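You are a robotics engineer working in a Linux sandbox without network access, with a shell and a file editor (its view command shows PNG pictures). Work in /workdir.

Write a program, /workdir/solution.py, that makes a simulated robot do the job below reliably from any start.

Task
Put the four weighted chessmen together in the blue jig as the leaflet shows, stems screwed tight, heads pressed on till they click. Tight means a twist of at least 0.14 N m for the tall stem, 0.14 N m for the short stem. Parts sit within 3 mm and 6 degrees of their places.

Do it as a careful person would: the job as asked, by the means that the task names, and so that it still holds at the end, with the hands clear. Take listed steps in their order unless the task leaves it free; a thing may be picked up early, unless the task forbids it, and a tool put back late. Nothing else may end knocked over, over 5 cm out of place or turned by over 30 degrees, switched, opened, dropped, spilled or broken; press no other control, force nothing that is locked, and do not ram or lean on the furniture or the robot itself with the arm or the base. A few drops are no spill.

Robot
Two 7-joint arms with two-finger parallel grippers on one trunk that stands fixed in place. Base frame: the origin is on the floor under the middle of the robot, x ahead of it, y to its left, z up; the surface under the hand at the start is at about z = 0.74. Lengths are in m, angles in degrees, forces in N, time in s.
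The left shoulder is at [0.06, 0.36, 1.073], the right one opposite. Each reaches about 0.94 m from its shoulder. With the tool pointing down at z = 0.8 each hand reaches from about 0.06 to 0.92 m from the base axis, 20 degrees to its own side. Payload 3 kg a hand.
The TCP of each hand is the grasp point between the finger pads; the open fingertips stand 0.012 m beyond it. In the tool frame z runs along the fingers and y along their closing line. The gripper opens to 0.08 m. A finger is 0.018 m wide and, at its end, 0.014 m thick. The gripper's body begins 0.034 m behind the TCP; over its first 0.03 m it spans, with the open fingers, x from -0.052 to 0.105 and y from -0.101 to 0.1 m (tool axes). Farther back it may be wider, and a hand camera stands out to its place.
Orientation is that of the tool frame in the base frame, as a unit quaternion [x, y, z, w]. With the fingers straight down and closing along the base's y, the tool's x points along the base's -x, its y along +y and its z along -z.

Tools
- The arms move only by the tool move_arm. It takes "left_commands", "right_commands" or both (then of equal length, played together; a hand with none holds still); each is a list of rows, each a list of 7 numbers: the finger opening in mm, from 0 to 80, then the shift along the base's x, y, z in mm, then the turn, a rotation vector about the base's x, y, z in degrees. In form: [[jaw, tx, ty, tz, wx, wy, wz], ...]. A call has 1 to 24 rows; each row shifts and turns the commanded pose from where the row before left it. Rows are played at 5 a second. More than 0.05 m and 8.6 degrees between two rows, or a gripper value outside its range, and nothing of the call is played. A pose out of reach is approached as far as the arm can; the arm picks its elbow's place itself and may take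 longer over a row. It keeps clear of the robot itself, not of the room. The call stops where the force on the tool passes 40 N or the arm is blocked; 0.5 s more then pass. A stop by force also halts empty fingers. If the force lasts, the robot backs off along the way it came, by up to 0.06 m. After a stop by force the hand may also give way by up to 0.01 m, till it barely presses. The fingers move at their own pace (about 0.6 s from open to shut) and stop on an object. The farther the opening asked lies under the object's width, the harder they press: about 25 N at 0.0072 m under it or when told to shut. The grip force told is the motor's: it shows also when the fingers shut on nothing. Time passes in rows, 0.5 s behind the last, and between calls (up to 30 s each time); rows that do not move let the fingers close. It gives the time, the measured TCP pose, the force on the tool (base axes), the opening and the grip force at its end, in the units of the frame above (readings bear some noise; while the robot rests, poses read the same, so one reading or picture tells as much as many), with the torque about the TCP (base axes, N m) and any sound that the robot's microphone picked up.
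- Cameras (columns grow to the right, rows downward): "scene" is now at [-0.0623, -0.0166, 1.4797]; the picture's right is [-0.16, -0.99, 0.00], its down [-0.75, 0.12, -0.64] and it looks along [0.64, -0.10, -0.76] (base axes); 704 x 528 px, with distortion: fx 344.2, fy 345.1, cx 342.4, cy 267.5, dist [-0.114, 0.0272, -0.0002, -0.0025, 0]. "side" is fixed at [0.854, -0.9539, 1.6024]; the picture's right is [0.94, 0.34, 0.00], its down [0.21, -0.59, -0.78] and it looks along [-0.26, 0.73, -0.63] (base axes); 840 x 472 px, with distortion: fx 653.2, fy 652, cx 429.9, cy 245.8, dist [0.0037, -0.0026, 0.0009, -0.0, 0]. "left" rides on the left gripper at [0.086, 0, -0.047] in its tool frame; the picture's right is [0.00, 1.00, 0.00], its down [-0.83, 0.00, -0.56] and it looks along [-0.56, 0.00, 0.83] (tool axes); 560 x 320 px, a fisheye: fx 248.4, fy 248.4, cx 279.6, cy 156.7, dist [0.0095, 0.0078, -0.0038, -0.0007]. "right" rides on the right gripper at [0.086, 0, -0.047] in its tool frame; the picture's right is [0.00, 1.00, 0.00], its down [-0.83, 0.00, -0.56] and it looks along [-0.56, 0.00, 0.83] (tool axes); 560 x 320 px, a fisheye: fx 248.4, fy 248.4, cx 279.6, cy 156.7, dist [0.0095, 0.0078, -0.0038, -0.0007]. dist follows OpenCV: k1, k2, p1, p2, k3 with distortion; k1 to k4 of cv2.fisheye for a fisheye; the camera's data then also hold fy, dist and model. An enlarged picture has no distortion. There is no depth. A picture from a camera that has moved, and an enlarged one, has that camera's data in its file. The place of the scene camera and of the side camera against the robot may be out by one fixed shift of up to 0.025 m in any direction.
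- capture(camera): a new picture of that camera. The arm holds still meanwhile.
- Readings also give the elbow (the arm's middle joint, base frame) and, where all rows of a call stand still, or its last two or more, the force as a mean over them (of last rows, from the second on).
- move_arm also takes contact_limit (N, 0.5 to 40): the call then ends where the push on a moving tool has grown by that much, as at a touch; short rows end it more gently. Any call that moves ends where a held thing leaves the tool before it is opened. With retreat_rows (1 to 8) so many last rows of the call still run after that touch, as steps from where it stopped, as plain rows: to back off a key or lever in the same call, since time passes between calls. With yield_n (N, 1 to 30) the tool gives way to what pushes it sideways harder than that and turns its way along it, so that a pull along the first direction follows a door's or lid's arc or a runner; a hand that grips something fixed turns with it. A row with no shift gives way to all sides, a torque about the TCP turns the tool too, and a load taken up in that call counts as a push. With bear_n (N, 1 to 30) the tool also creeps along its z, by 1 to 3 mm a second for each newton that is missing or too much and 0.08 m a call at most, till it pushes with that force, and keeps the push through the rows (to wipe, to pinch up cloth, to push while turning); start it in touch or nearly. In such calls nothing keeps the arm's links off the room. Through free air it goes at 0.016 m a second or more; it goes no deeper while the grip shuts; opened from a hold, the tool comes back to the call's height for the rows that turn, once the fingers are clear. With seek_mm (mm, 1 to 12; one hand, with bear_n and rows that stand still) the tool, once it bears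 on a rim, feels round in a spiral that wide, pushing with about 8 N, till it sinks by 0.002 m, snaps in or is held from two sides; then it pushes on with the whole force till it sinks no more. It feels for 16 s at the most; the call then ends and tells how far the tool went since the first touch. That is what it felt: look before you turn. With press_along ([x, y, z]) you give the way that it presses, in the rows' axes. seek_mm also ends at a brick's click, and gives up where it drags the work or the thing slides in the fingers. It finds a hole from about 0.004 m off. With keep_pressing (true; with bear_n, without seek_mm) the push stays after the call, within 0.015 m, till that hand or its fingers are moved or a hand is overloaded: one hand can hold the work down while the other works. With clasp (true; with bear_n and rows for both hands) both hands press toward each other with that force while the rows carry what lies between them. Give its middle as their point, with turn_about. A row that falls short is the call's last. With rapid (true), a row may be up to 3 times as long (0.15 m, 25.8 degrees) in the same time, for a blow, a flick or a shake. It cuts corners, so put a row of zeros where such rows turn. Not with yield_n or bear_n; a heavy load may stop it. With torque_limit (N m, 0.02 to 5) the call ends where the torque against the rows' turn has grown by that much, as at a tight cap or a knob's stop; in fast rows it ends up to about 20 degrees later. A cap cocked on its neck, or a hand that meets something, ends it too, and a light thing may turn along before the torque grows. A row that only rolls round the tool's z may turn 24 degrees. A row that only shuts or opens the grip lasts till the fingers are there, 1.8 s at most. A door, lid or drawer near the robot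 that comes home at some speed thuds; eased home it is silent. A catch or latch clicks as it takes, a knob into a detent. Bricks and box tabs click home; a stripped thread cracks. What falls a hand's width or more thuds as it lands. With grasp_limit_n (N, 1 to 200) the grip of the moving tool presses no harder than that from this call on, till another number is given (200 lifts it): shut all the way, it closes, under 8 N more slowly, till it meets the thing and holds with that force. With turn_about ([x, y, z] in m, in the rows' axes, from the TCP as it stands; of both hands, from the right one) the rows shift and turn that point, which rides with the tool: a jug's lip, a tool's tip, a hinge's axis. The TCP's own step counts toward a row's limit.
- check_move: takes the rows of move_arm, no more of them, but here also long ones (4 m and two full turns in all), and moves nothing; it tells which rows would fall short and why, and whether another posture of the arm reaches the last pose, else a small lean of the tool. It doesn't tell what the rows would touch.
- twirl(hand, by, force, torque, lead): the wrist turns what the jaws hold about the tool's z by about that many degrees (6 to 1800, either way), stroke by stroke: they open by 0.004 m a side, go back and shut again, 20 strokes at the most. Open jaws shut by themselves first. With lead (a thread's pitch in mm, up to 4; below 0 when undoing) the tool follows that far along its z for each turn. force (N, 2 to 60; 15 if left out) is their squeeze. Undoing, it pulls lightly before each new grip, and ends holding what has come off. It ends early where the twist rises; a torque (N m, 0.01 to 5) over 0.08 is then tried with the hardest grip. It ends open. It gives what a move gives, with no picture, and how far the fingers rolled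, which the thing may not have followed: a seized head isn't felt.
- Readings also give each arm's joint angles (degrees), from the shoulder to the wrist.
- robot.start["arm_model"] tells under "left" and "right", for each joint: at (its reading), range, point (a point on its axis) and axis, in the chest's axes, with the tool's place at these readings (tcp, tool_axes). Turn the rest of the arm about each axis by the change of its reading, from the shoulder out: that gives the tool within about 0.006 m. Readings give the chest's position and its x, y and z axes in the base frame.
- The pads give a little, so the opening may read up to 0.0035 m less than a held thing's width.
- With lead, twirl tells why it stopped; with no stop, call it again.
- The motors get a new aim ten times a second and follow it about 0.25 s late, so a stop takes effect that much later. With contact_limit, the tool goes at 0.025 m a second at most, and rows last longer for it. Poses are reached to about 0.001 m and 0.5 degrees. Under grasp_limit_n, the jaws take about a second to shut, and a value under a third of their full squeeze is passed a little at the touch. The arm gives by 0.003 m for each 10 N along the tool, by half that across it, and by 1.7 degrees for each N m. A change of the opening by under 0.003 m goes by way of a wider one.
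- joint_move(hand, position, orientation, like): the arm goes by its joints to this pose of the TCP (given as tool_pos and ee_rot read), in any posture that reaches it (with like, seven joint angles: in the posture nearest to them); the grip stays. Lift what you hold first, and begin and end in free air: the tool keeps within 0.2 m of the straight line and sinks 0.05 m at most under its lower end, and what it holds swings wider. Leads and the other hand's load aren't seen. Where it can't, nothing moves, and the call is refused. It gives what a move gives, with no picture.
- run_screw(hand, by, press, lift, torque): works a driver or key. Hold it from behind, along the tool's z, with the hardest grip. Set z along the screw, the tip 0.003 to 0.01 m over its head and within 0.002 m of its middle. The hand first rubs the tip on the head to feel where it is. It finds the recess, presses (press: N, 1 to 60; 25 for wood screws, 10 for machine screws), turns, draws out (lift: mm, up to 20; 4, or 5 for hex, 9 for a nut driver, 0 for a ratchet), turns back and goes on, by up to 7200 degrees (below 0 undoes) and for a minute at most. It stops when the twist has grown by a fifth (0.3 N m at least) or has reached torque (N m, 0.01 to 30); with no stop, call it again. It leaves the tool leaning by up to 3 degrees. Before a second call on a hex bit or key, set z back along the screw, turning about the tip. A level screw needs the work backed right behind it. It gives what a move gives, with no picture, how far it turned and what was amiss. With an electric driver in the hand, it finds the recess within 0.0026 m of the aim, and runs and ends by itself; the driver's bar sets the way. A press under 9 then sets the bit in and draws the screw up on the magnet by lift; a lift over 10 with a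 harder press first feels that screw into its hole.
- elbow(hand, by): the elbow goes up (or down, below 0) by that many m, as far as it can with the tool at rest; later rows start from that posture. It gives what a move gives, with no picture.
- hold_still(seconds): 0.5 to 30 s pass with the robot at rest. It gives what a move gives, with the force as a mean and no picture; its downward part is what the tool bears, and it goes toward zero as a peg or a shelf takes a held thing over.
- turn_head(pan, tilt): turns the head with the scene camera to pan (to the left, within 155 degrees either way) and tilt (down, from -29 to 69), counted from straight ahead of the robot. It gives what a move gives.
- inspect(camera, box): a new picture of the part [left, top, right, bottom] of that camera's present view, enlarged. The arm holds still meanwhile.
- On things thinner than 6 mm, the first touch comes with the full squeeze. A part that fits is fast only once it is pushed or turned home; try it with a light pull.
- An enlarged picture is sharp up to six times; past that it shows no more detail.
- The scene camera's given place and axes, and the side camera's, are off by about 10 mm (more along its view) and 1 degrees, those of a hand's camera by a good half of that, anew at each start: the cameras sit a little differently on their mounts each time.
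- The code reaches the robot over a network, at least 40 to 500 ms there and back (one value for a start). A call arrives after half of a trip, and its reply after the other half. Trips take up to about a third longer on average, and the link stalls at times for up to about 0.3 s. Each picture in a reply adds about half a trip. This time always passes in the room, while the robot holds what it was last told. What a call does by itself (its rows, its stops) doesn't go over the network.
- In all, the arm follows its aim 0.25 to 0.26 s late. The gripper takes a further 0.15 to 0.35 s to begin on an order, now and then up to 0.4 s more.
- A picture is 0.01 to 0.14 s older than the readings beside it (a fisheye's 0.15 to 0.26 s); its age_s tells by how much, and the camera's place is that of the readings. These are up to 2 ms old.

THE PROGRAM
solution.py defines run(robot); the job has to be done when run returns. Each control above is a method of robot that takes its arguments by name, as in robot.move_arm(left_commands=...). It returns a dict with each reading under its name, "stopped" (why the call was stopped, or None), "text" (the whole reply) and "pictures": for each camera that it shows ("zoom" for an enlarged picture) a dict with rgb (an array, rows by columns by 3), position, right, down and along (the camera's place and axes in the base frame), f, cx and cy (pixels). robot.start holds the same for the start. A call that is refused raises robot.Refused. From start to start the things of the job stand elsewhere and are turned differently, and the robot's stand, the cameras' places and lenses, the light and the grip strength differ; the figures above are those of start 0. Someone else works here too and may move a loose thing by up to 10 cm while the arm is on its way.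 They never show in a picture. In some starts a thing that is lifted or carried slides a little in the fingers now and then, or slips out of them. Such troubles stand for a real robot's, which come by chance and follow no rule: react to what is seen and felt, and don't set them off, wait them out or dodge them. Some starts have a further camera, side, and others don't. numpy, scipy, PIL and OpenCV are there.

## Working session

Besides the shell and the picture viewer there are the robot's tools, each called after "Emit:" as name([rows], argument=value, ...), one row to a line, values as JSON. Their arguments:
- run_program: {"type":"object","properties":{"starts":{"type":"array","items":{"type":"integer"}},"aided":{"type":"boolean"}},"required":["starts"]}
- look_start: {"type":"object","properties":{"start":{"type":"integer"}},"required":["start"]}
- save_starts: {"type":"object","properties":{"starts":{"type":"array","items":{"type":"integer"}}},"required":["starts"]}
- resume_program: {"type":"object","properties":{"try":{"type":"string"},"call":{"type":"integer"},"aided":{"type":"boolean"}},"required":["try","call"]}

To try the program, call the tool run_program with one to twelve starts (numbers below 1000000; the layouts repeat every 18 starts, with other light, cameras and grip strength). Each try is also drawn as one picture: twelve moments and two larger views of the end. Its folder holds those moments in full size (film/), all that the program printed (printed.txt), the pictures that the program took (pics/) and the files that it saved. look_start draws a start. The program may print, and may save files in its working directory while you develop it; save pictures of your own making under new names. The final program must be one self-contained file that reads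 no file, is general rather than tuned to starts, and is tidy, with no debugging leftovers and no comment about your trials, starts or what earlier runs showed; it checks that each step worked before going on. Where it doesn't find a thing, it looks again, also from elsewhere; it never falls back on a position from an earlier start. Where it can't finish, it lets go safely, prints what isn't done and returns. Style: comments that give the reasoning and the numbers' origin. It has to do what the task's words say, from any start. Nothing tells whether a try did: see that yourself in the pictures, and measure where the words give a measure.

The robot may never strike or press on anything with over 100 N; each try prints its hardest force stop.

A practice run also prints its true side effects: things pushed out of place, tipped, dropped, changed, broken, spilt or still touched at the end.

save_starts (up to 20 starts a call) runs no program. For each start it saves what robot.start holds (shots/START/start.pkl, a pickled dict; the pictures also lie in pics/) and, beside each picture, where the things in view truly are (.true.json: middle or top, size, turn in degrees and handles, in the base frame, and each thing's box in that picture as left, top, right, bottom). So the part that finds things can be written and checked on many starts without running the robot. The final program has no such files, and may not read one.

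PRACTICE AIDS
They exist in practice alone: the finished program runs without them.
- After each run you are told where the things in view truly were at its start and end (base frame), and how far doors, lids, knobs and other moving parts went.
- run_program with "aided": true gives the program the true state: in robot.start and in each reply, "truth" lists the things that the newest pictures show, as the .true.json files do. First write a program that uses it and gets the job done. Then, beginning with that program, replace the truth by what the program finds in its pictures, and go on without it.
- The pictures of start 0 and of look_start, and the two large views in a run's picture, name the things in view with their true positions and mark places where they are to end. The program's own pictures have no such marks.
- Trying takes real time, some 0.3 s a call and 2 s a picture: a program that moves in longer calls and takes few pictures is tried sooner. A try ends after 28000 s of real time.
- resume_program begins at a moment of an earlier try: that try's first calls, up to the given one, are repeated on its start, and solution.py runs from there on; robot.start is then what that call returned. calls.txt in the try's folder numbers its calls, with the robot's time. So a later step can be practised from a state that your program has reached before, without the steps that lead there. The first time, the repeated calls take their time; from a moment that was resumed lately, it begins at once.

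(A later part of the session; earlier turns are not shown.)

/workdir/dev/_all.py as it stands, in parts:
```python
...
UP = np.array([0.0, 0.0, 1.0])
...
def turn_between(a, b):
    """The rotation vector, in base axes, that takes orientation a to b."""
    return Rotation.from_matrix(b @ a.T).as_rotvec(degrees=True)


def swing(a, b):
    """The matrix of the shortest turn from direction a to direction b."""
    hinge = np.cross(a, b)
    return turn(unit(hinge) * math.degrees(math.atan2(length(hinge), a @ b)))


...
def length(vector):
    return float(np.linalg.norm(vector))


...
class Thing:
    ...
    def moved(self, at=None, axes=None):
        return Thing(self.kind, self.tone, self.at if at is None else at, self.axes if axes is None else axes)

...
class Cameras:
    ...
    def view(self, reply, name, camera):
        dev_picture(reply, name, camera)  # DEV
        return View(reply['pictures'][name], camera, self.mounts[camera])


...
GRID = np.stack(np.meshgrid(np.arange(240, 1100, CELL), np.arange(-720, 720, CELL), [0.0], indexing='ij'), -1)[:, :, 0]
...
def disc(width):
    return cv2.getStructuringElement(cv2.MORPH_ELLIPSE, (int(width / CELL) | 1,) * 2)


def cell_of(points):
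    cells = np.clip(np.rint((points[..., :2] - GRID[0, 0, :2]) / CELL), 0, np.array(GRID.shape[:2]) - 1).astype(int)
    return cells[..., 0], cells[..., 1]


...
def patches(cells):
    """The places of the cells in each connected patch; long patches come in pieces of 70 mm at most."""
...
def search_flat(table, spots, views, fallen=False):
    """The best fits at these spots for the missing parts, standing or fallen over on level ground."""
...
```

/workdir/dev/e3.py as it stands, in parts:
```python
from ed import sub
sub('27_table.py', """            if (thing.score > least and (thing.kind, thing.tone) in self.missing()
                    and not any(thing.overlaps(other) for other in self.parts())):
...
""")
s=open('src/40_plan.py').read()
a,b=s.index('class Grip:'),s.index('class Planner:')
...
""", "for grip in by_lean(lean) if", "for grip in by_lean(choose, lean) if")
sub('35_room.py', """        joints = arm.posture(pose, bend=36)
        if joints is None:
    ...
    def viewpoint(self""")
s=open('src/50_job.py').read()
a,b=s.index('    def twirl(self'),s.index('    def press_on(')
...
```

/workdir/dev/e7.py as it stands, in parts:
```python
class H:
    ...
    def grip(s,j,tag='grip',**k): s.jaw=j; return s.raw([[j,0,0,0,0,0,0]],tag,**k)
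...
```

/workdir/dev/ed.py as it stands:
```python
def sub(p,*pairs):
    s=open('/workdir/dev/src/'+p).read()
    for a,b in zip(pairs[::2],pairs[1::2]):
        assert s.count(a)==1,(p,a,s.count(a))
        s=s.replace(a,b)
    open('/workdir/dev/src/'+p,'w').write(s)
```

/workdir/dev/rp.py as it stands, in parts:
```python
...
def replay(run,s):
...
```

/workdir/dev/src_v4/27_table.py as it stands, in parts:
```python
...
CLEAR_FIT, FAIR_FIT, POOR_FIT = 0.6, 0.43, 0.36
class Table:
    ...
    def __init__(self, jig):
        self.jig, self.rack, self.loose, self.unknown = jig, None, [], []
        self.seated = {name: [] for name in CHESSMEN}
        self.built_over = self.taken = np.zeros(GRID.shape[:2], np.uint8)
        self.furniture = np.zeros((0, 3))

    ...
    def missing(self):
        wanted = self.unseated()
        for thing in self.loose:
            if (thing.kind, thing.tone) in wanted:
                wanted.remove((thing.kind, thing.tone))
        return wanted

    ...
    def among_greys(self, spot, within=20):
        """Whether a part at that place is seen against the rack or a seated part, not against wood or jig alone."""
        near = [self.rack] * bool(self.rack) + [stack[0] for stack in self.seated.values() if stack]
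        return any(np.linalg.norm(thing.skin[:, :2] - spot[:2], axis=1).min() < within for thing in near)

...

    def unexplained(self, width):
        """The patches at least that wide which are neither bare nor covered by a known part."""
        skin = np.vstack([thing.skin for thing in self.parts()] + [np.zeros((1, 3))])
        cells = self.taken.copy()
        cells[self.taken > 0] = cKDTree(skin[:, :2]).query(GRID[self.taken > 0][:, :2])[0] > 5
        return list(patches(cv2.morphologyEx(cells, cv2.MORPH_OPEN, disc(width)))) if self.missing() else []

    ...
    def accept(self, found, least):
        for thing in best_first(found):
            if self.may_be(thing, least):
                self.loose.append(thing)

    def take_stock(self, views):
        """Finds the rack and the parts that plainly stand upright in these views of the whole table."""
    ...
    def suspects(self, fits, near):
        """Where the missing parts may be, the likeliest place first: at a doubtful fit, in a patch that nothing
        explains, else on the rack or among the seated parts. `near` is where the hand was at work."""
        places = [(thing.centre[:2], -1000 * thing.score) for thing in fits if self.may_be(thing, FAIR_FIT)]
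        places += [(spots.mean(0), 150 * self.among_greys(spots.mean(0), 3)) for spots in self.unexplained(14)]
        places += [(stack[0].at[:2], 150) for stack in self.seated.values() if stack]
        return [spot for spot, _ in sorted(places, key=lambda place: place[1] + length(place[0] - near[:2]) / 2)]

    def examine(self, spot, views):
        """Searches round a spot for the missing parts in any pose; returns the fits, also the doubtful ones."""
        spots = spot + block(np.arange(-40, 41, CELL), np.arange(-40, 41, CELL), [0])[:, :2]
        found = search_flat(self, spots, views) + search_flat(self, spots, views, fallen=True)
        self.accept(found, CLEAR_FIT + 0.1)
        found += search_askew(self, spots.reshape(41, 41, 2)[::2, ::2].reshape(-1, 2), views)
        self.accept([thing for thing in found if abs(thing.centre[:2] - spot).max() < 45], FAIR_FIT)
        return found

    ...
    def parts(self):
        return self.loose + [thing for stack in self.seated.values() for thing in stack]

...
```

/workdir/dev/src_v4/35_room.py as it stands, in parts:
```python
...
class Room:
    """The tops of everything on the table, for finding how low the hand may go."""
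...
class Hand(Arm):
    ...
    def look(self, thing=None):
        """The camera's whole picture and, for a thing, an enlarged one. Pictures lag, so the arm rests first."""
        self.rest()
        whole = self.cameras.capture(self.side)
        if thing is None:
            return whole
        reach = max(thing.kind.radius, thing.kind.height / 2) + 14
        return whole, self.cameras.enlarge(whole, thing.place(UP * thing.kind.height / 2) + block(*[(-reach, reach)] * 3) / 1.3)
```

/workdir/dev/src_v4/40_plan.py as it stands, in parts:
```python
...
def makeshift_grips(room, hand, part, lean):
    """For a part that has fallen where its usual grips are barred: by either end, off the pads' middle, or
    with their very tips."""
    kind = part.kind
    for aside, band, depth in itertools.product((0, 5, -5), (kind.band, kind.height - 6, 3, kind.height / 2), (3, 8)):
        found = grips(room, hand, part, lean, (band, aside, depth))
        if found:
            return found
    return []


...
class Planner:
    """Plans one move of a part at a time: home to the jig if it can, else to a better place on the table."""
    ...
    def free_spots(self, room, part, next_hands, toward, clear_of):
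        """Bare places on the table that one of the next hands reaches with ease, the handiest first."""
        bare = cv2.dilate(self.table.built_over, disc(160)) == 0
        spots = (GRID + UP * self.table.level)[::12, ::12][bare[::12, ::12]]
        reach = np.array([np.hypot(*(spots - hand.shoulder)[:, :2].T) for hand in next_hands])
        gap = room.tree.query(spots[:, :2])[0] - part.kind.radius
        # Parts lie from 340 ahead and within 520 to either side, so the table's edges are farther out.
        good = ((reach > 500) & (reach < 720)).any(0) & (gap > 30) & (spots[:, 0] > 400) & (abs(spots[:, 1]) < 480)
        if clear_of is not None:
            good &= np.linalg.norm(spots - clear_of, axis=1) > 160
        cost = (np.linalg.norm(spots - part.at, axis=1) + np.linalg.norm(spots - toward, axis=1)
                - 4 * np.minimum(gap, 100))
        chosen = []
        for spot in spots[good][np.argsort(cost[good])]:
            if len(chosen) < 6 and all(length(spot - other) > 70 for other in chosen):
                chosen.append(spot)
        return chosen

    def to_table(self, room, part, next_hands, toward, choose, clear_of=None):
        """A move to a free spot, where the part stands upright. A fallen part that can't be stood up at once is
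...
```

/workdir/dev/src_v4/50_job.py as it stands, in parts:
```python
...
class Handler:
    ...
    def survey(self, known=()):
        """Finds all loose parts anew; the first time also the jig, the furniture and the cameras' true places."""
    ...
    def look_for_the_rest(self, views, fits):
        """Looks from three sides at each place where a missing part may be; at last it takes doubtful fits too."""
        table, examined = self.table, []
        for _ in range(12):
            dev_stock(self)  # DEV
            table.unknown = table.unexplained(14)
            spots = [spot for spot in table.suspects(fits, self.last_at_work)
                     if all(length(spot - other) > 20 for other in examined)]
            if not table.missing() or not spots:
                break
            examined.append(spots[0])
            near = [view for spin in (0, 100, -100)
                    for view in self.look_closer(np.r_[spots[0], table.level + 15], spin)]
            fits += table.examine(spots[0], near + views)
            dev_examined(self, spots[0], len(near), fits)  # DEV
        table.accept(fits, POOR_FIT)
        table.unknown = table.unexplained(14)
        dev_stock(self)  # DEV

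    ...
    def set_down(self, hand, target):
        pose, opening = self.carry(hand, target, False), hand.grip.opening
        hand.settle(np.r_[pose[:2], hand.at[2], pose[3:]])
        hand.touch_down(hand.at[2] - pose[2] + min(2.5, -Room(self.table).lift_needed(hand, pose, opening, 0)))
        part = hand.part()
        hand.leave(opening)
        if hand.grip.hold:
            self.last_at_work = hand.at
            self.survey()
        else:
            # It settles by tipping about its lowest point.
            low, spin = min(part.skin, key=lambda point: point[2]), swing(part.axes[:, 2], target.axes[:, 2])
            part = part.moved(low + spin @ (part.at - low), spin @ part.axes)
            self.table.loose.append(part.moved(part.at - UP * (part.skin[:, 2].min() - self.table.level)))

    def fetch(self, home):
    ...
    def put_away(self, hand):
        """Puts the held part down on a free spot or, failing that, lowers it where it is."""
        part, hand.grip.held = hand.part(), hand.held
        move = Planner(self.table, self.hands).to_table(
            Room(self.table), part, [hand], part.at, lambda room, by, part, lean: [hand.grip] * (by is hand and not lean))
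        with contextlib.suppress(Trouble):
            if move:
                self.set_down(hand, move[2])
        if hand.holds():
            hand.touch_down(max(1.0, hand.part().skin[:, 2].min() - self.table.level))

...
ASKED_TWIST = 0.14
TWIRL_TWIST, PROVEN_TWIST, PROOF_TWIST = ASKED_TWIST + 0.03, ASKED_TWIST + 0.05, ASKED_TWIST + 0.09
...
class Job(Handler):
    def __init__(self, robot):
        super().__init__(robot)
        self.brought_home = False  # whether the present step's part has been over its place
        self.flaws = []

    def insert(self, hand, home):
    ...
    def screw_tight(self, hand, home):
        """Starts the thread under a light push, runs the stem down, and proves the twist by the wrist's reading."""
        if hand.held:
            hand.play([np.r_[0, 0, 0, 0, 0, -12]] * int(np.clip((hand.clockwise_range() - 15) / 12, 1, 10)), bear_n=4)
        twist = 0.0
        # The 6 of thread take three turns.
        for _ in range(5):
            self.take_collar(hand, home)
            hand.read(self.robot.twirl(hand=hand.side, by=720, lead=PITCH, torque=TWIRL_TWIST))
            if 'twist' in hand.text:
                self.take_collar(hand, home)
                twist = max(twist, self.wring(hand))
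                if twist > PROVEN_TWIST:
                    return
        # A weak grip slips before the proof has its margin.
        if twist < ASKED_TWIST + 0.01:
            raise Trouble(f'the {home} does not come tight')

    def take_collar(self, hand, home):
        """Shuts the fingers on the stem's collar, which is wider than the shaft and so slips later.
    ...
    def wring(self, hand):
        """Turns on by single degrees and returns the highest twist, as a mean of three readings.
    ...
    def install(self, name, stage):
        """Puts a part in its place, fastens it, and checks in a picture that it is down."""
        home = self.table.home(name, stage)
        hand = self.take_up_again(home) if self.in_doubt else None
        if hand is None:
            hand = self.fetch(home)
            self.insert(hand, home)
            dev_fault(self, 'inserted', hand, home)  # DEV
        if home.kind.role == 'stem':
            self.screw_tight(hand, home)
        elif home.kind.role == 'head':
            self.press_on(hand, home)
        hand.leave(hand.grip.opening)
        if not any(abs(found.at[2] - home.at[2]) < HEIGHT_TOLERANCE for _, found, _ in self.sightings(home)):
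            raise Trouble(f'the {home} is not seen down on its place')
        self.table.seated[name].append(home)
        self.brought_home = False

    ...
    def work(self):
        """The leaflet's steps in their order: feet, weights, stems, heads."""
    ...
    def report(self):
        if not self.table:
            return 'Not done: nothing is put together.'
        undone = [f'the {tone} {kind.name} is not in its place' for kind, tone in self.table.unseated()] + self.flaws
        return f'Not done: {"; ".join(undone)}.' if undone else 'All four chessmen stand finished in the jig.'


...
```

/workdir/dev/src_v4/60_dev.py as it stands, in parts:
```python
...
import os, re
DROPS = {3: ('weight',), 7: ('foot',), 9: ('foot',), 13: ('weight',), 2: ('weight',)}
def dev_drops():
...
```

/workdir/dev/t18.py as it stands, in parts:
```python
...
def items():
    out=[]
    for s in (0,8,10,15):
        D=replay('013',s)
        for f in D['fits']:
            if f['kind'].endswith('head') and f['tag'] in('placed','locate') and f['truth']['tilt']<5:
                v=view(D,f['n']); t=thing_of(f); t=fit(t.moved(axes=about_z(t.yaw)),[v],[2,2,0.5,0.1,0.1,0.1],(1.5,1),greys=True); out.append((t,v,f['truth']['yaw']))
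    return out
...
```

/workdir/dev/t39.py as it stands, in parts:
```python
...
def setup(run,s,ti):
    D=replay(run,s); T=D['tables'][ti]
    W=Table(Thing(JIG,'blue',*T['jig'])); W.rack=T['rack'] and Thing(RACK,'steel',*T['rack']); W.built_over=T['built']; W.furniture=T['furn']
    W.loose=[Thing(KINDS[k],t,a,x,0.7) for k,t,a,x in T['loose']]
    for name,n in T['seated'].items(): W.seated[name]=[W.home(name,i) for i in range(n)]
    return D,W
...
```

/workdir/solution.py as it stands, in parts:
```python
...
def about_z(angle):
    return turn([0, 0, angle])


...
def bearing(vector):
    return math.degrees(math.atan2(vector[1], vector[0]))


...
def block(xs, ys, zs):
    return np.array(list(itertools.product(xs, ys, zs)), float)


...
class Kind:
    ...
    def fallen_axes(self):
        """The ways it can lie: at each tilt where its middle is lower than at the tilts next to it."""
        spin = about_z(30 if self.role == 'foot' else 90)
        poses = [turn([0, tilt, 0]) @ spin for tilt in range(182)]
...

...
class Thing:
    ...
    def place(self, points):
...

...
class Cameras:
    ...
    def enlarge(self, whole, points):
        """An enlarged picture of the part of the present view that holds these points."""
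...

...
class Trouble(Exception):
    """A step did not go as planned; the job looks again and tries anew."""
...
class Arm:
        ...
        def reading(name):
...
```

View /tmp/m.png

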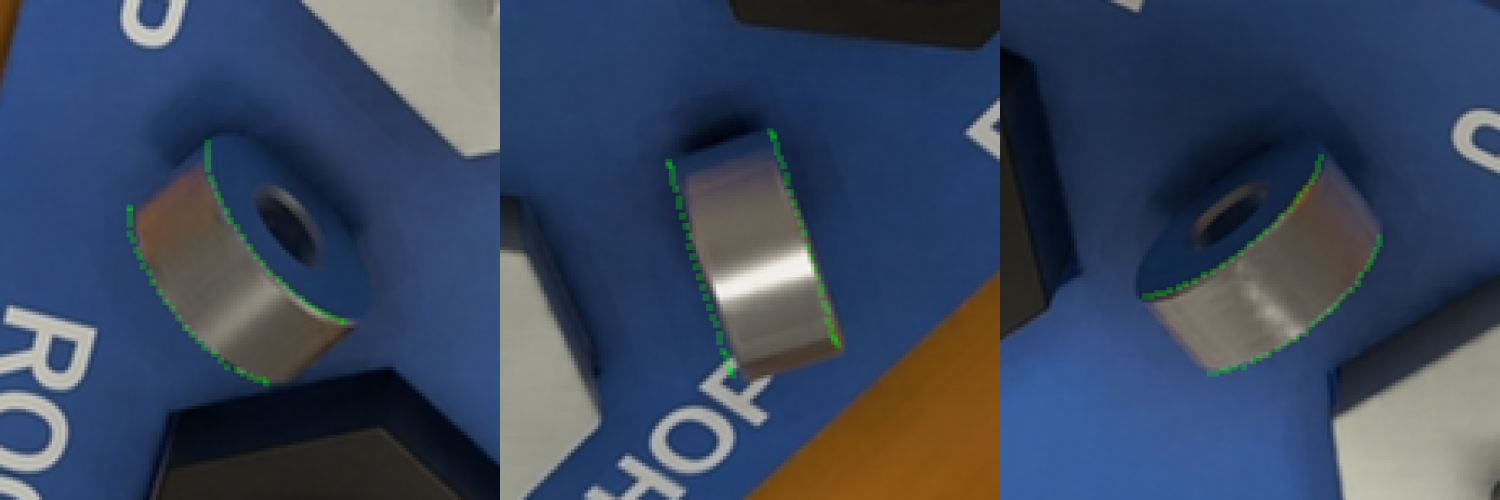

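```bash
cd /workdir/dev; python3 - <<'E'
from ed import sub
sub('27_table.py',
'''        skin = np.vstack([thing.skin for thing in self.parts()] + [np.zeros((1, 3))])
        cells = self.taken.copy()
        cells[self.taken > 0] = cKDTree(skin[:, :2]).query(GRID[self.taken > 0][:, :2])[0] > 5
''','''        cells = self.taken.copy()
        cells[self.taken > 0] = self.clear_of_parts(GRID[self.taken > 0][:, :2])
''',
'''    def unexplained(self, width):
''','''    def clear_of_parts(self, spots):
        skin = np.vstack([thing.skin for thing in self.parts()] + [np.zeros((1, 3))])
        return cKDTree(skin[:, :2]).query(spots)[0] > 5

    def unexplained(self, width):
''',
'''        found = search_flat(self, spots, views) + search_flat(self, spots, views, fallen=True)
''','''        found = search_flat(self, spots, views)
        found += search_flat(self, spots[self.clear_of_parts(spots)], views, fallen=True)
''',
'''        places += [(spots.mean(0), 150 * self.among_greys(spots.mean(0), 3)) for spots in self.unexplained(14)]
''','''        places += [(spots.mean(0), 150 * self.among_greys(spots.mean(0), 3) + 120 * (width < 10))
                   for width in (14, 6) for spots in self.unexplained(width)]
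''')
sub('50_job.py',
'''        if hand.grip.hold:
            self.last_at_work = hand.at
            self.survey()
        else:
            # It settles by tipping about its lowest point.
            low, spin = min(part.skin, key=lambda point: point[2]), swing(part.axes[:, 2], target.axes[:, 2])
            part = part.moved(low + spin @ (part.at - low), spin @ part.axes)
            self.table.loose.append(part.moved(part.at - UP * (part.skin[:, 2].min() - self.table.level)))
''','''        spin = swing(part.axes[:, 2], target.axes[:, 2])
        if hand.grip.hold or length(turn_between(np.eye(3), spin)) > 16:
            # A part that tips that far as it settles may also slide.
            self.last_at_work = hand.at
            self.survey()
        else:
            part = part.moved(part.centre + spin @ (part.at - part.centre), spin @ part.axes)
            self.table.loose.append(part.moved(part.at - UP * (part.skin[:, 2].min() - self.table.level)))
''')
E
export OMP_NUM_THREADS=1; python3 t39.py 017 3 149 155 167 173 161 179 185 589 609
cat > t41.py <<'E'
from t39 import *
for run,s,n in (('017','3',149),('017','3',565),('017','13',161),('017','7',170),('017','9',122)):
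    D=replay(run,s); e=next(e for e in D['exams'] if e['n']==n); D,W=setup(run,s,e['table'])
    n0=max(i+1 for i,p in enumerate(D['pics'][:e['n']]) if p['camera']=='scene' and p.get('model'))
    views=[view(D,n) for n in range(n0+1,n0+19)]; W.loose=[]; fits=W.take_stock(views)
    print(run,s,[(k.name,t) for k,t in W.missing()]); print(' 14:',[p.mean(0).round().tolist() for p in W.unexplained(14)]); print(' 6:',[p.mean(0).round().tolist() for p in W.unexplained(6)])
E
python3 t41.py
```

```text
149 [ 561.5 -160.8] 3s small weight [ 576.6 -124.5  765.5] 87 0.69 | small weight [ 576.6 -124.5  765.5] 93 0.69 | small weight [ 592.2 -162.6  782.6] 40 0.30 | small weight [ 587.5 -162.8  776.1] 16 0.28 accepted 1
155 [561.7 -86.6] 3s small weight [ 577.4 -124.8  765.5] 92 0.53 | small weight [ 577.5 -124.8  765.5] 88 0.53 | small weight [591.5 -92.2 781.5] 64 0.23 | small weight [596.3 -87.7 774. ] 40 0.23 accepted 1
161 [560.  60.] 3s small weight [561.1  67.3 769.2] 55 0.38 | small weight [560.1  68.7 765.7] 49 0.35 | small weight [559.3  64.7 761.8] 92 0.33 | small weight [559.2  64.6 761.9] 88 0.32 accepted 0
167 [ 594.4 -163.1] 4s small weight [ 576.2 -124.7  765.7] 95 0.53 | small weight [ 576.2 -124.7  765.7] 85 0.53 | small weight [ 594.7 -164.7  778.2] 47 0.29 | small weight [ 592.8 -160.5  779.7] 29 0.27 accepted 1
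173 [594.3 -87.1] 4s small weight [ 577.1 -124.8  765.5] 93 0.58 | small weight [ 577.1 -124.8  765.5] 87 0.58 | small weight [565.  -88.9 769.5] 61 0.39 | small weight [589.5 -86.2 783.4] 48 0.23 accepted 1
179 [594.1 -11.1] 4s small weight [604.3 -10.7 774.1] 41 0.31 | small weight [603.8  -3.8 770.4] 51 0.29 | small weight [604.2  -8.9 774. ] 40 0.25 | small weight [603.6  -7.1 774.4] 44 0.21 accepted 0
185 [ 706.7 -134.3] 5s small weight [ 720.5 -147.5  754.5] 51 0.29 | small weight [ 720.6 -147.6  754.5] 51 0.29 | small weight [ 720.6 -147.8  754.4] 51 0.29 | small weight [ 720.5 -147.5  754.6] 52 0.28 accepted 0
589 [594.1 -11.1] 7s large weight [595.3 -11.1 780. ] 51 0.33 | large weight [585.4 -18.6 782.9] 110 0.28 | large weight [585.5 -18.6 782.7] 70 0.27 | small weight [593.  -15.2 782.6] 53 0.26 accepted 0
609 [594.3 -87.1] 7s small weight [ 578.1 -124.9  765.4] 88 0.53 | small weight [ 578.1 -124.9  765.4] 92 0.53 | small weight [565.4 -86.8 769.3] 61 0.37 | large weight [566.7 -85.8 768.3] 97 0.29 accepted 1
017 3 [('small weight', 'steel')]
 14: [[561.0, -161.0], [562.0, -87.0], [560.0, 60.0], [658.0, 640.0], [707.0, -134.0], [706.0, -78.0], [706.0, -21.0], [707.0, 35.0], [846.0, -550.0], [869.0, -516.0], [854.0, 466.0], [958.0, 638.0]]
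 6: [[306.0, 639.0], [369.0, 641.0], [433.0, 642.0], [496.0, 642.0], [562.0, 643.0], [626.0, 641.0], [687.0, 641.0], [753.0, 642.0], [816.0, 641.0], [880.0, 641.0], [944.0, 639.0], [413.0, -368.0], [446.0, -83.0], [561.0, -161.0], [562.0, -86.0], [560.0, 65.0], [563.0, -12.0], [574.0, -204.0], [594.0, -214.0], [594.0, 116.0], [707.0, -134.0], [706.0, -78.0], [706.0, -21.0], [707.0, 35.0], [735.0, -377.0], [815.0, -267.0], [818.0, -202.0], [822.0, -137.0], [825.0, -70.0], [829.0, -4.0], [832.0, 61.0], [843.0, -568.0], [862.0, -523.0], [896.0, -497.0], [846.0, -622.0], [868.0, 439.0], [851.0, 477.0], [897.0, 416.0], [851.0, 523.0], [939.0, -485.0], [948.0, 400.0]]
017 3 [('small weight', 'steel'), ('large weight', 'steel')]
 14: [[560.0, 60.0], [562.0, -163.0], [562.0, -86.0], [660.0, 640.0], [707.0, -133.0], [706.0, -77.0], [706.0, -20.0], [707.0, 36.0], [846.0, -550.0], [869.0, -516.0], [855.0, 463.0]]
 6: [[306.0, 639.0], [368.0, 641.0], [433.0, 642.0], [496.0, 643.0], [562.0, 643.0], [625.0, 641.0], [687.0, 641.0], [754.0, 641.0], [816.0, 641.0], [881.0, 640.0], [944.0, 639.0], [412.0, -368.0], [446.0, -83.0], [562.0, -9.0], [560.0, 65.0], [562.0, -162.0], [562.0, -86.0], [573.0, -121.0], [594.0, -214.0], [594.0, 116.0], [632.0, -50.0], [707.0, -133.0], [706.0, -77.0], [706.0, -20.0], [707.0, 36.0], [735.0, -377.0], [815.0, -270.0], [818.0, -206.0], [822.0, -140.0], [825.0, -73.0], [829.0, -5.0], [832.0, 61.0], [843.0, -567.0], [870.0, -516.0], [926.0, -488.0], [844.0, -612.0], [846.0, -622.0], [867.0, 440.0], [851.0, 477.0], [894.0, 417.0], [851.0, 524.0], [948.0, 400.0]]
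017 13 [('small weight', 'steel')]
 14: [[561.0, -87.0], [560.0, -51.0], [561.0, -163.0], [558.0, 65.0], [660.0, 641.0], [685.0, 641.0], [706.0, -133.0], [706.0, -76.0], [706.0, -19.0], [706.0, 37.0], [861.0, -526.0], [864.0, 451.0]]
 6: [[305.0, 640.0], [371.0, 642.0], [433.0, 644.0], [497.0, 644.0], [564.0, 643.0], [626.0, 643.0], [687.0, 642.0], [755.0, 643.0], [819.0, 643.0], [882.0, 642.0], [947.0, 639.0], [430.0, -264.0], [561.0, -84.0], [560.0, -45.0], [548.0, 102.0], [559.0, 66.0], [561.0, -162.0], [562.0, -4.0], [574.0, -204.0], [594.0, -213.0], [594.0, 116.0], [628.0, 67.0], [629.0, -199.0], [630.0, 101.0], [706.0, -133.0], [706.0, -76.0], [706.0, -19.0], [706.0, 37.0], [780.0, -22.0], [775.0, 30.0], [786.0, -80.0], [808.0, -303.0], [803.0, -249.0], [797.0, -194.0], [792.0, -140.0], [851.0, 83.0], [915.0, 90.0], [842.0, -565.0], [860.0, -523.0], [890.0, -500.0], [867.0, 445.0], [851.0, 499.0], [908.0, 413.0], [937.0, -370.0], [944.0, -484.0], [951.0, 402.0], [951.0, 613.0]]
017 7 [('large foot', 'black')]
 14: [[289.0, -574.0], [286.0, -516.0], [497.0, 114.0], [558.0, -113.0], [558.0, -37.0], [556.0, 114.0], [594.0, 166.0], [705.0, -84.0], [704.0, -26.0], [704.0, 32.0], [706.0, 88.0], [845.0, -502.0], [865.0, -468.0], [869.0, 489.0], [914.0, 456.0], [948.0, 448.0], [955.0, 681.0]]
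 6: [[289.0, -586.0], [290.0, -541.0], [282.0, -496.0], [306.0, 685.0], [374.0, 686.0], [447.0, 686.0], [514.0, 685.0], [584.0, 685.0], [652.0, 685.0], [722.0, 685.0], [793.0, 685.0], [861.0, 684.0], [933.0, 680.0], [497.0, 114.0], [549.0, -151.0], [548.0, 149.0], [558.0, -113.0], [558.0, -37.0], [556.0, 115.0], [560.0, 43.0], [573.0, -154.0], [593.0, -165.0], [595.0, 166.0], [622.0, -328.0], [705.0, -84.0], [704.0, -26.0], [704.0, 33.0], [706.0, 89.0], [840.0, -560.0], [843.0, -509.0], [866.0, -467.0], [839.0, -192.0], [843.0, -126.0], [847.0, -60.0], [851.0, 6.0], [856.0, 73.0], [860.0, 137.0], [878.0, 478.0], [851.0, 534.0], [940.0, 451.0], [889.0, -686.0], [939.0, -685.0], [918.0, -444.0]]
017 9 [('rook head', 'black'), ('large foot', 'black')]
 14: [[561.0, -162.0], [561.0, -87.0], [655.0, 641.0], [686.0, -133.0], [680.0, -70.0], [672.0, -21.0], [679.0, 26.0], [711.0, -136.0], [711.0, -78.0], [710.0, -21.0], [711.0, 36.0], [852.0, -537.0], [860.0, 453.0], [887.0, 423.0], [957.0, 636.0]]
 6: [[305.0, 640.0], [372.0, 642.0], [434.0, 644.0], [496.0, 644.0], [561.0, 643.0], [628.0, 642.0], [686.0, 642.0], [754.0, 642.0], [819.0, 642.0], [883.0, 641.0], [949.0, 637.0], [560.0, -163.0], [561.0, -87.0], [556.0, 2.0], [559.0, 64.0], [562.0, -15.0], [593.0, -214.0], [594.0, 114.0], [630.0, -200.0], [645.0, -328.0], [686.0, -133.0], [680.0, -70.0], [672.0, -21.0], [679.0, 26.0], [711.0, -136.0], [711.0, -78.0], [710.0, -21.0], [711.0, 36.0], [796.0, 86.0], [796.0, 123.0], [803.0, -229.0], [802.0, -176.0], [800.0, -122.0], [800.0, -69.0], [798.0, -11.0], [798.0, 33.0], [842.0, -563.0], [860.0, -523.0], [892.0, -498.0], [871.0, 439.0], [850.0, 495.0], [915.0, 409.0], [934.0, 166.0], [942.0, -484.0], [950.0, 610.0]]
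```

```bash
cd /workdir/dev; python3 - <<'E'
from ed import sub
sub('27_table.py',
'''        self.built_over = self.taken = np.zeros(GRID.shape[:2], np.uint8)
''','''        self.built_over = self.taken = self.clutter = np.zeros(GRID.shape[:2], np.uint8)
''',
'''    def unexplained(self, width):
        """The patches at least that wide which are neither bare nor covered by a known part."""
        cells = self.taken.copy()
        cells[self.taken > 0] = self.clear_of_parts(GRID[self.taken > 0][:, :2])
        return list(patches(cv2.morphologyEx(cells, cv2.MORPH_OPEN, disc(width)))) if self.missing() else []
''','''    def stray_cells(self):
        """The cells that are neither bare nor covered by a known part."""
        cells = self.taken.copy()
        cells[self.taken > 0] = self.clear_of_parts(GRID[self.taken > 0][:, :2])
        return cells

    def unexplained(self, width):
        """The stray patches at least that wide, while a part is missing."""
        return list(patches(cv2.morphologyEx(self.stray_cells(), cv2.MORPH_OPEN, disc(width)))) if self.missing() else []

    def learn_clutter(self):
        """With all parts found, what else shows is no part: the rack, labels, screws, the furniture's fringes."""
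        if not self.missing():
            self.clutter = self.clutter | cv2.dilate(self.stray_cells(), disc(8))
''',
'''        places += [(spots.mean(0), 150 * self.among_greys(spots.mean(0), 3) + 120 * (width < 10))
                   for width in (14, 6) for spots in self.unexplained(width)]
        places += [(stack[0].at[:2], 150) for stack in self.seated.values() if stack]
''','''        for width, doubt in ((14, 0), (6, 100)):
            for spots in self.unexplained(width):
                harmless = max(self.clutter[cell_of(spots)].mean(), 0.7 * self.among_greys(spots.mean(0), 3))
                places.append((spots.mean(0), doubt + 220 * harmless))
        places += [(stack[0].at[:2], 150) for stack in self.seated.values() if stack]
''',
'''        explains, else on the rack or among the seated parts. `near` is where the hand was at work."""''',
'''        explains, else among the seated parts or the clutter. `near` is where the hand was at work, and each
        place's doubt counts like twice that many mm from there."""''')
sub('50_job.py',
'''        table.accept(fits, POOR_FIT)
''','''        table.learn_clutter()
        table.accept(fits, POOR_FIT)
''')
E
export OMP_NUM_THREADS=1; cat > t41.py <<'E'
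from t39 import *
for run,s,n,near in (('017','3',149,[565,-144]),('017','13',161,[560,-45]),('017','7',170,[546,97]),('017','9',122,[635,-36]),('017','13',244,[600,100])):
    D=replay(run,s); e=next(e for e in D['exams'] if e['n']==n); D,W0=setup(run,s,0)
    views=[view(D,n) for n in range(2,38) if not (14<n<24 or n>28)]; W0.loose=[]; W0.take_stock(views); W0.loose=setup(run,s,max(i for i,t in enumerate(D['tables']) if not any(t['seated'].values()) and t['n']<70))[1].loose; W0.learn_clutter()
    D,W=setup(run,s,e['table']); W.clutter=W0.clutter
    n0=max(i+1 for i,p in enumerate(D['pics'][:e['n']]) if p['camera']=='scene' and p.get('model'))
    views=[view(D,n) for n in range(n0+1,n0+19)]; W.loose=[]; fits=W.take_stock(views)
    print(run,s,W.clutter.sum(),[(k.name,t) for k,t in W.missing()],[p.round().tolist() for p in W.suspects(fits,np.array(near))[:10]])
E
python3 t41.py
```

```text
017 3 11806 [('small weight', 'steel')] [[574.0, -204.0], [594.0, -163.0], [594.0, -87.0], [594.0, -11.0], [561.0, -161.0], [735.0, -377.0], [562.0, -87.0], [594.0, 65.0], [707.0, -134.0], [706.0, -78.0]]
017 13 11940 [('small weight', 'steel')] [[560.0, -47.0], [560.0, -51.0], [560.0, -45.0], [628.0, 67.0], [548.0, 102.0], [594.0, -11.0], [594.0, -87.0], [594.0, 65.0], [594.0, -163.0], [561.0, -87.0]]
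017 7 15402 [('large foot', 'black')] [[497.0, 114.0], [497.0, 114.0], [593.0, -38.0], [549.0, -151.0], [556.0, 114.0], [593.0, -114.0], [594.0, 166.0], [558.0, -37.0], [706.0, 88.0], [704.0, 32.0]]
017 9 12446 [('rook head', 'black'), ('large foot', 'black')] [[662.0, 4.0], [662.0, 4.0], [672.0, -21.0], [556.0, 2.0], [630.0, -200.0], [593.0, -87.0], [680.0, -70.0], [679.0, 26.0], [672.0, -21.0], [593.0, -163.0]]
017 13 11940 [('large weight', 'steel')] [[607.0, 136.0], [606.0, 134.0], [594.0, 65.0], [594.0, -11.0], [594.0, -87.0], [558.0, 68.0], [606.0, -204.0], [286.0, 512.0], [594.0, -163.0], [706.0, 38.0]]
```

```bash
cd /workdir/dev; cat > src/05_head.py <<'E'
"""Puts four weighted chessmen together in the blue jig: feet, weights, stems, heads, as the leaflet orders it.

1. The head's camera finds the jig. Both hands photograph it with the wrist turned all ways, which gives the jig's
   exact place and corrects each camera's mount.
2. The parts are found by laying the outlines of their known shapes on the edges in the pictures. Each part is
   looked at again right before it is taken, in the fingers, and on its place.
3. A part that can't go home in one move (too far, hemmed in, fallen over) is first stood on a free spot.
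4. Parts are lowered till they touch. Stems are twirled down and their twist is proved by the wrist's torque.
   Heads are pressed till they click and then turned to face as in the leaflet.
5. Any step that goes wrong raises Trouble: the hands are emptied, the table is surveyed anew, the step is repeated.
"""
E
python3 - <<'E'
from ed import sub
sub('40_plan.py','''        # Parts lie from 340 ahead and within 520 to either side, so the table's edges are farther out.
''','''        # The table begins about 280 ahead and reaches 600 or more to either side; a part is kept well inside.
''')
sub('50_job.py',
'''        self.flaws = []
''','''        self.twists, self.flaws = {}, []
''',
'''                twist = max(twist, self.wring(hand))
                if twist > PROVEN_TWIST:
                    return
        # A weak grip slips before the proof has its margin.
        if twist < ASKED_TWIST + 0.01:
            raise Trouble(f'the {home} does not come tight')
''','''                twist = max(twist, self.wring(hand))
                if twist > PROVEN_TWIST:
                    break
        # A weak grip slips before the proof has its margin.
        if twist < ASKED_TWIST + 0.01:
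            raise Trouble(f'the {home} does not come tight')
        return twist
''',
'''        """Starts the thread under a light push, runs the stem down, and proves the twist by the wrist's reading."""''',
'''        """Starts the thread under a light push, runs the stem down, and returns the twist that the wrist reads."""''',
'''            self.screw_tight(hand, home)
''','''            self.twists[name] = self.screw_tight(hand, home)
''',
'''        return f'Not done: {"; ".join(undone)}.' if undone else 'All four chessmen stand finished in the jig.'
''','''        if undone:
            return f'Not done: {"; ".join(undone)}.'
        twists = ', '.join(f'{name} {twist:.2f}' for name, twist in self.twists.items())
        return f'All four chessmen stand finished in the jig. The stems took a twist of (N m): {twists}.'
''')
E
python3 build.py final; awk 'length>120{print FILENAME": "FNR": "length}' ../solution.py; python3 -m pyflakes ../solution.py 2>&1 | head; python3 -m pycodestyle --max-line-length=120 ../solution.py 2>&1 | head -5; grep -n -i -E '\b(trial|run [0-9]|start [0-9]|practice|earlier|debug)' ../solution.py; awk 'length>120' ../solution.py
```

```text
1932 lines
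../solution.py: 846: 121
../solution.py: 1241: 128
../solution.py: 1433: 125
../solution.py: 1689: 122
python3.13: No module named pyflakes
python3.13: No module named pycodestyle
        return list(patches(cv2.morphologyEx(self.stray_cells(), cv2.MORPH_OPEN, disc(width)))) if self.missing() else []
        return whole, self.cameras.enlarge(whole, thing.place(UP * thing.kind.height / 2) + block(*[(-reach, reach)] * 3) / 1.3)
                        axes = np.eye(3) if standing else about_z(bearing(grip.hand.shoulder - spot)) @ kind.fallen_axes()[0]
            Room(self.table), part, [hand], part.at, lambda room, by, part, lean: [hand.grip] * (by is hand and not lean))
```

```bash
cd /workdir/dev; python3 - <<'E'
from ed import sub
sub('27_table.py','''        return list(patches(cv2.morphologyEx(self.stray_cells(), cv2.MORPH_OPEN, disc(width)))) if self.missing() else []
''','''        cells = cv2.morphologyEx(self.stray_cells(), cv2.MORPH_OPEN, disc(width))
        return list(patches(cells)) if self.missing() else []
''')
sub('35_room.py','''        reach = max(thing.kind.radius, thing.kind.height / 2) + 14
        return whole, self.cameras.enlarge(whole, thing.place(UP * thing.kind.height / 2) + block(*[(-reach, reach)] * 3) / 1.3)
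''','''        reach = (max(thing.kind.radius, thing.kind.height / 2) + 14) / 1.3
        around = thing.place(UP * thing.kind.height / 2) + block(*[(-reach, reach)] * 3)
        return whole, self.cameras.enlarge(whole, around)
''')
sub('40_plan.py','''        kind = part.kind
        spots = self.free_spots(''','''        kind, lying = part.kind, part.kind.fallen_axes()[0]
        spots = self.free_spots(''',
'''about_z(bearing(grip.hand.shoulder - spot)) @ kind.fallen_axes()[0]''','''about_z(bearing(grip.hand.shoulder - spot)) @ lying''')
sub('50_job.py','''        move = Planner(self.table, self.hands).to_table(
            Room(self.table), part, [hand], part.at, lambda room, by, part, lean: [hand.grip] * (by is hand and not lean))
''','''        move = Planner(self.table, [hand]).to_table(
            Room(self.table), part, [hand], part.at, lambda room, hand, part, lean: [] if lean else [hand.grip])
''')
sub('60_dev.py',"DROPS = {3: ('weight',), 7: ('foot',), 9: ('foot',), 13: ('weight',), 2: ('weight',)}","DROPS = {}")
E
python3 build.py final; awk 'length>120' ../solution.py; python3 build.py;  export OMP_NUM_THREADS=1; timeout 300 python3 mock.py 16 | cut -c1-200; rm -rf src_v4; cp -r src src_v4
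```

```text
1934 lines
2063 lines
start 16
  relay black rook head right [ 778.3 -129.7  759.8    3.9    8. ] cost 52 -> [ 695.6 -408.   797.7   -0.     8. ] [ 696.  -408.   740.8] 0
  relay black queen head right [ 663.2 -216.2  754.8  177.1    0. ] cost 79 -> [ 407.4 -180.7  793.9  207.3   -0.4] [ 432.  -168.   750.6] 82
  relay black queen head left [ 408.6 -180.1  757.7 -152.7  -46. ] cost 276 -> [ 434.3 -165.   811.8 -127.1   36. ] [ 432.  -168.   740.8] 0
   r0 r0 l0 l0 r0 r64 r0 r0 r0 r0 r0 r0 r0 r14 l0 l0 sim 545 cpu 159
```

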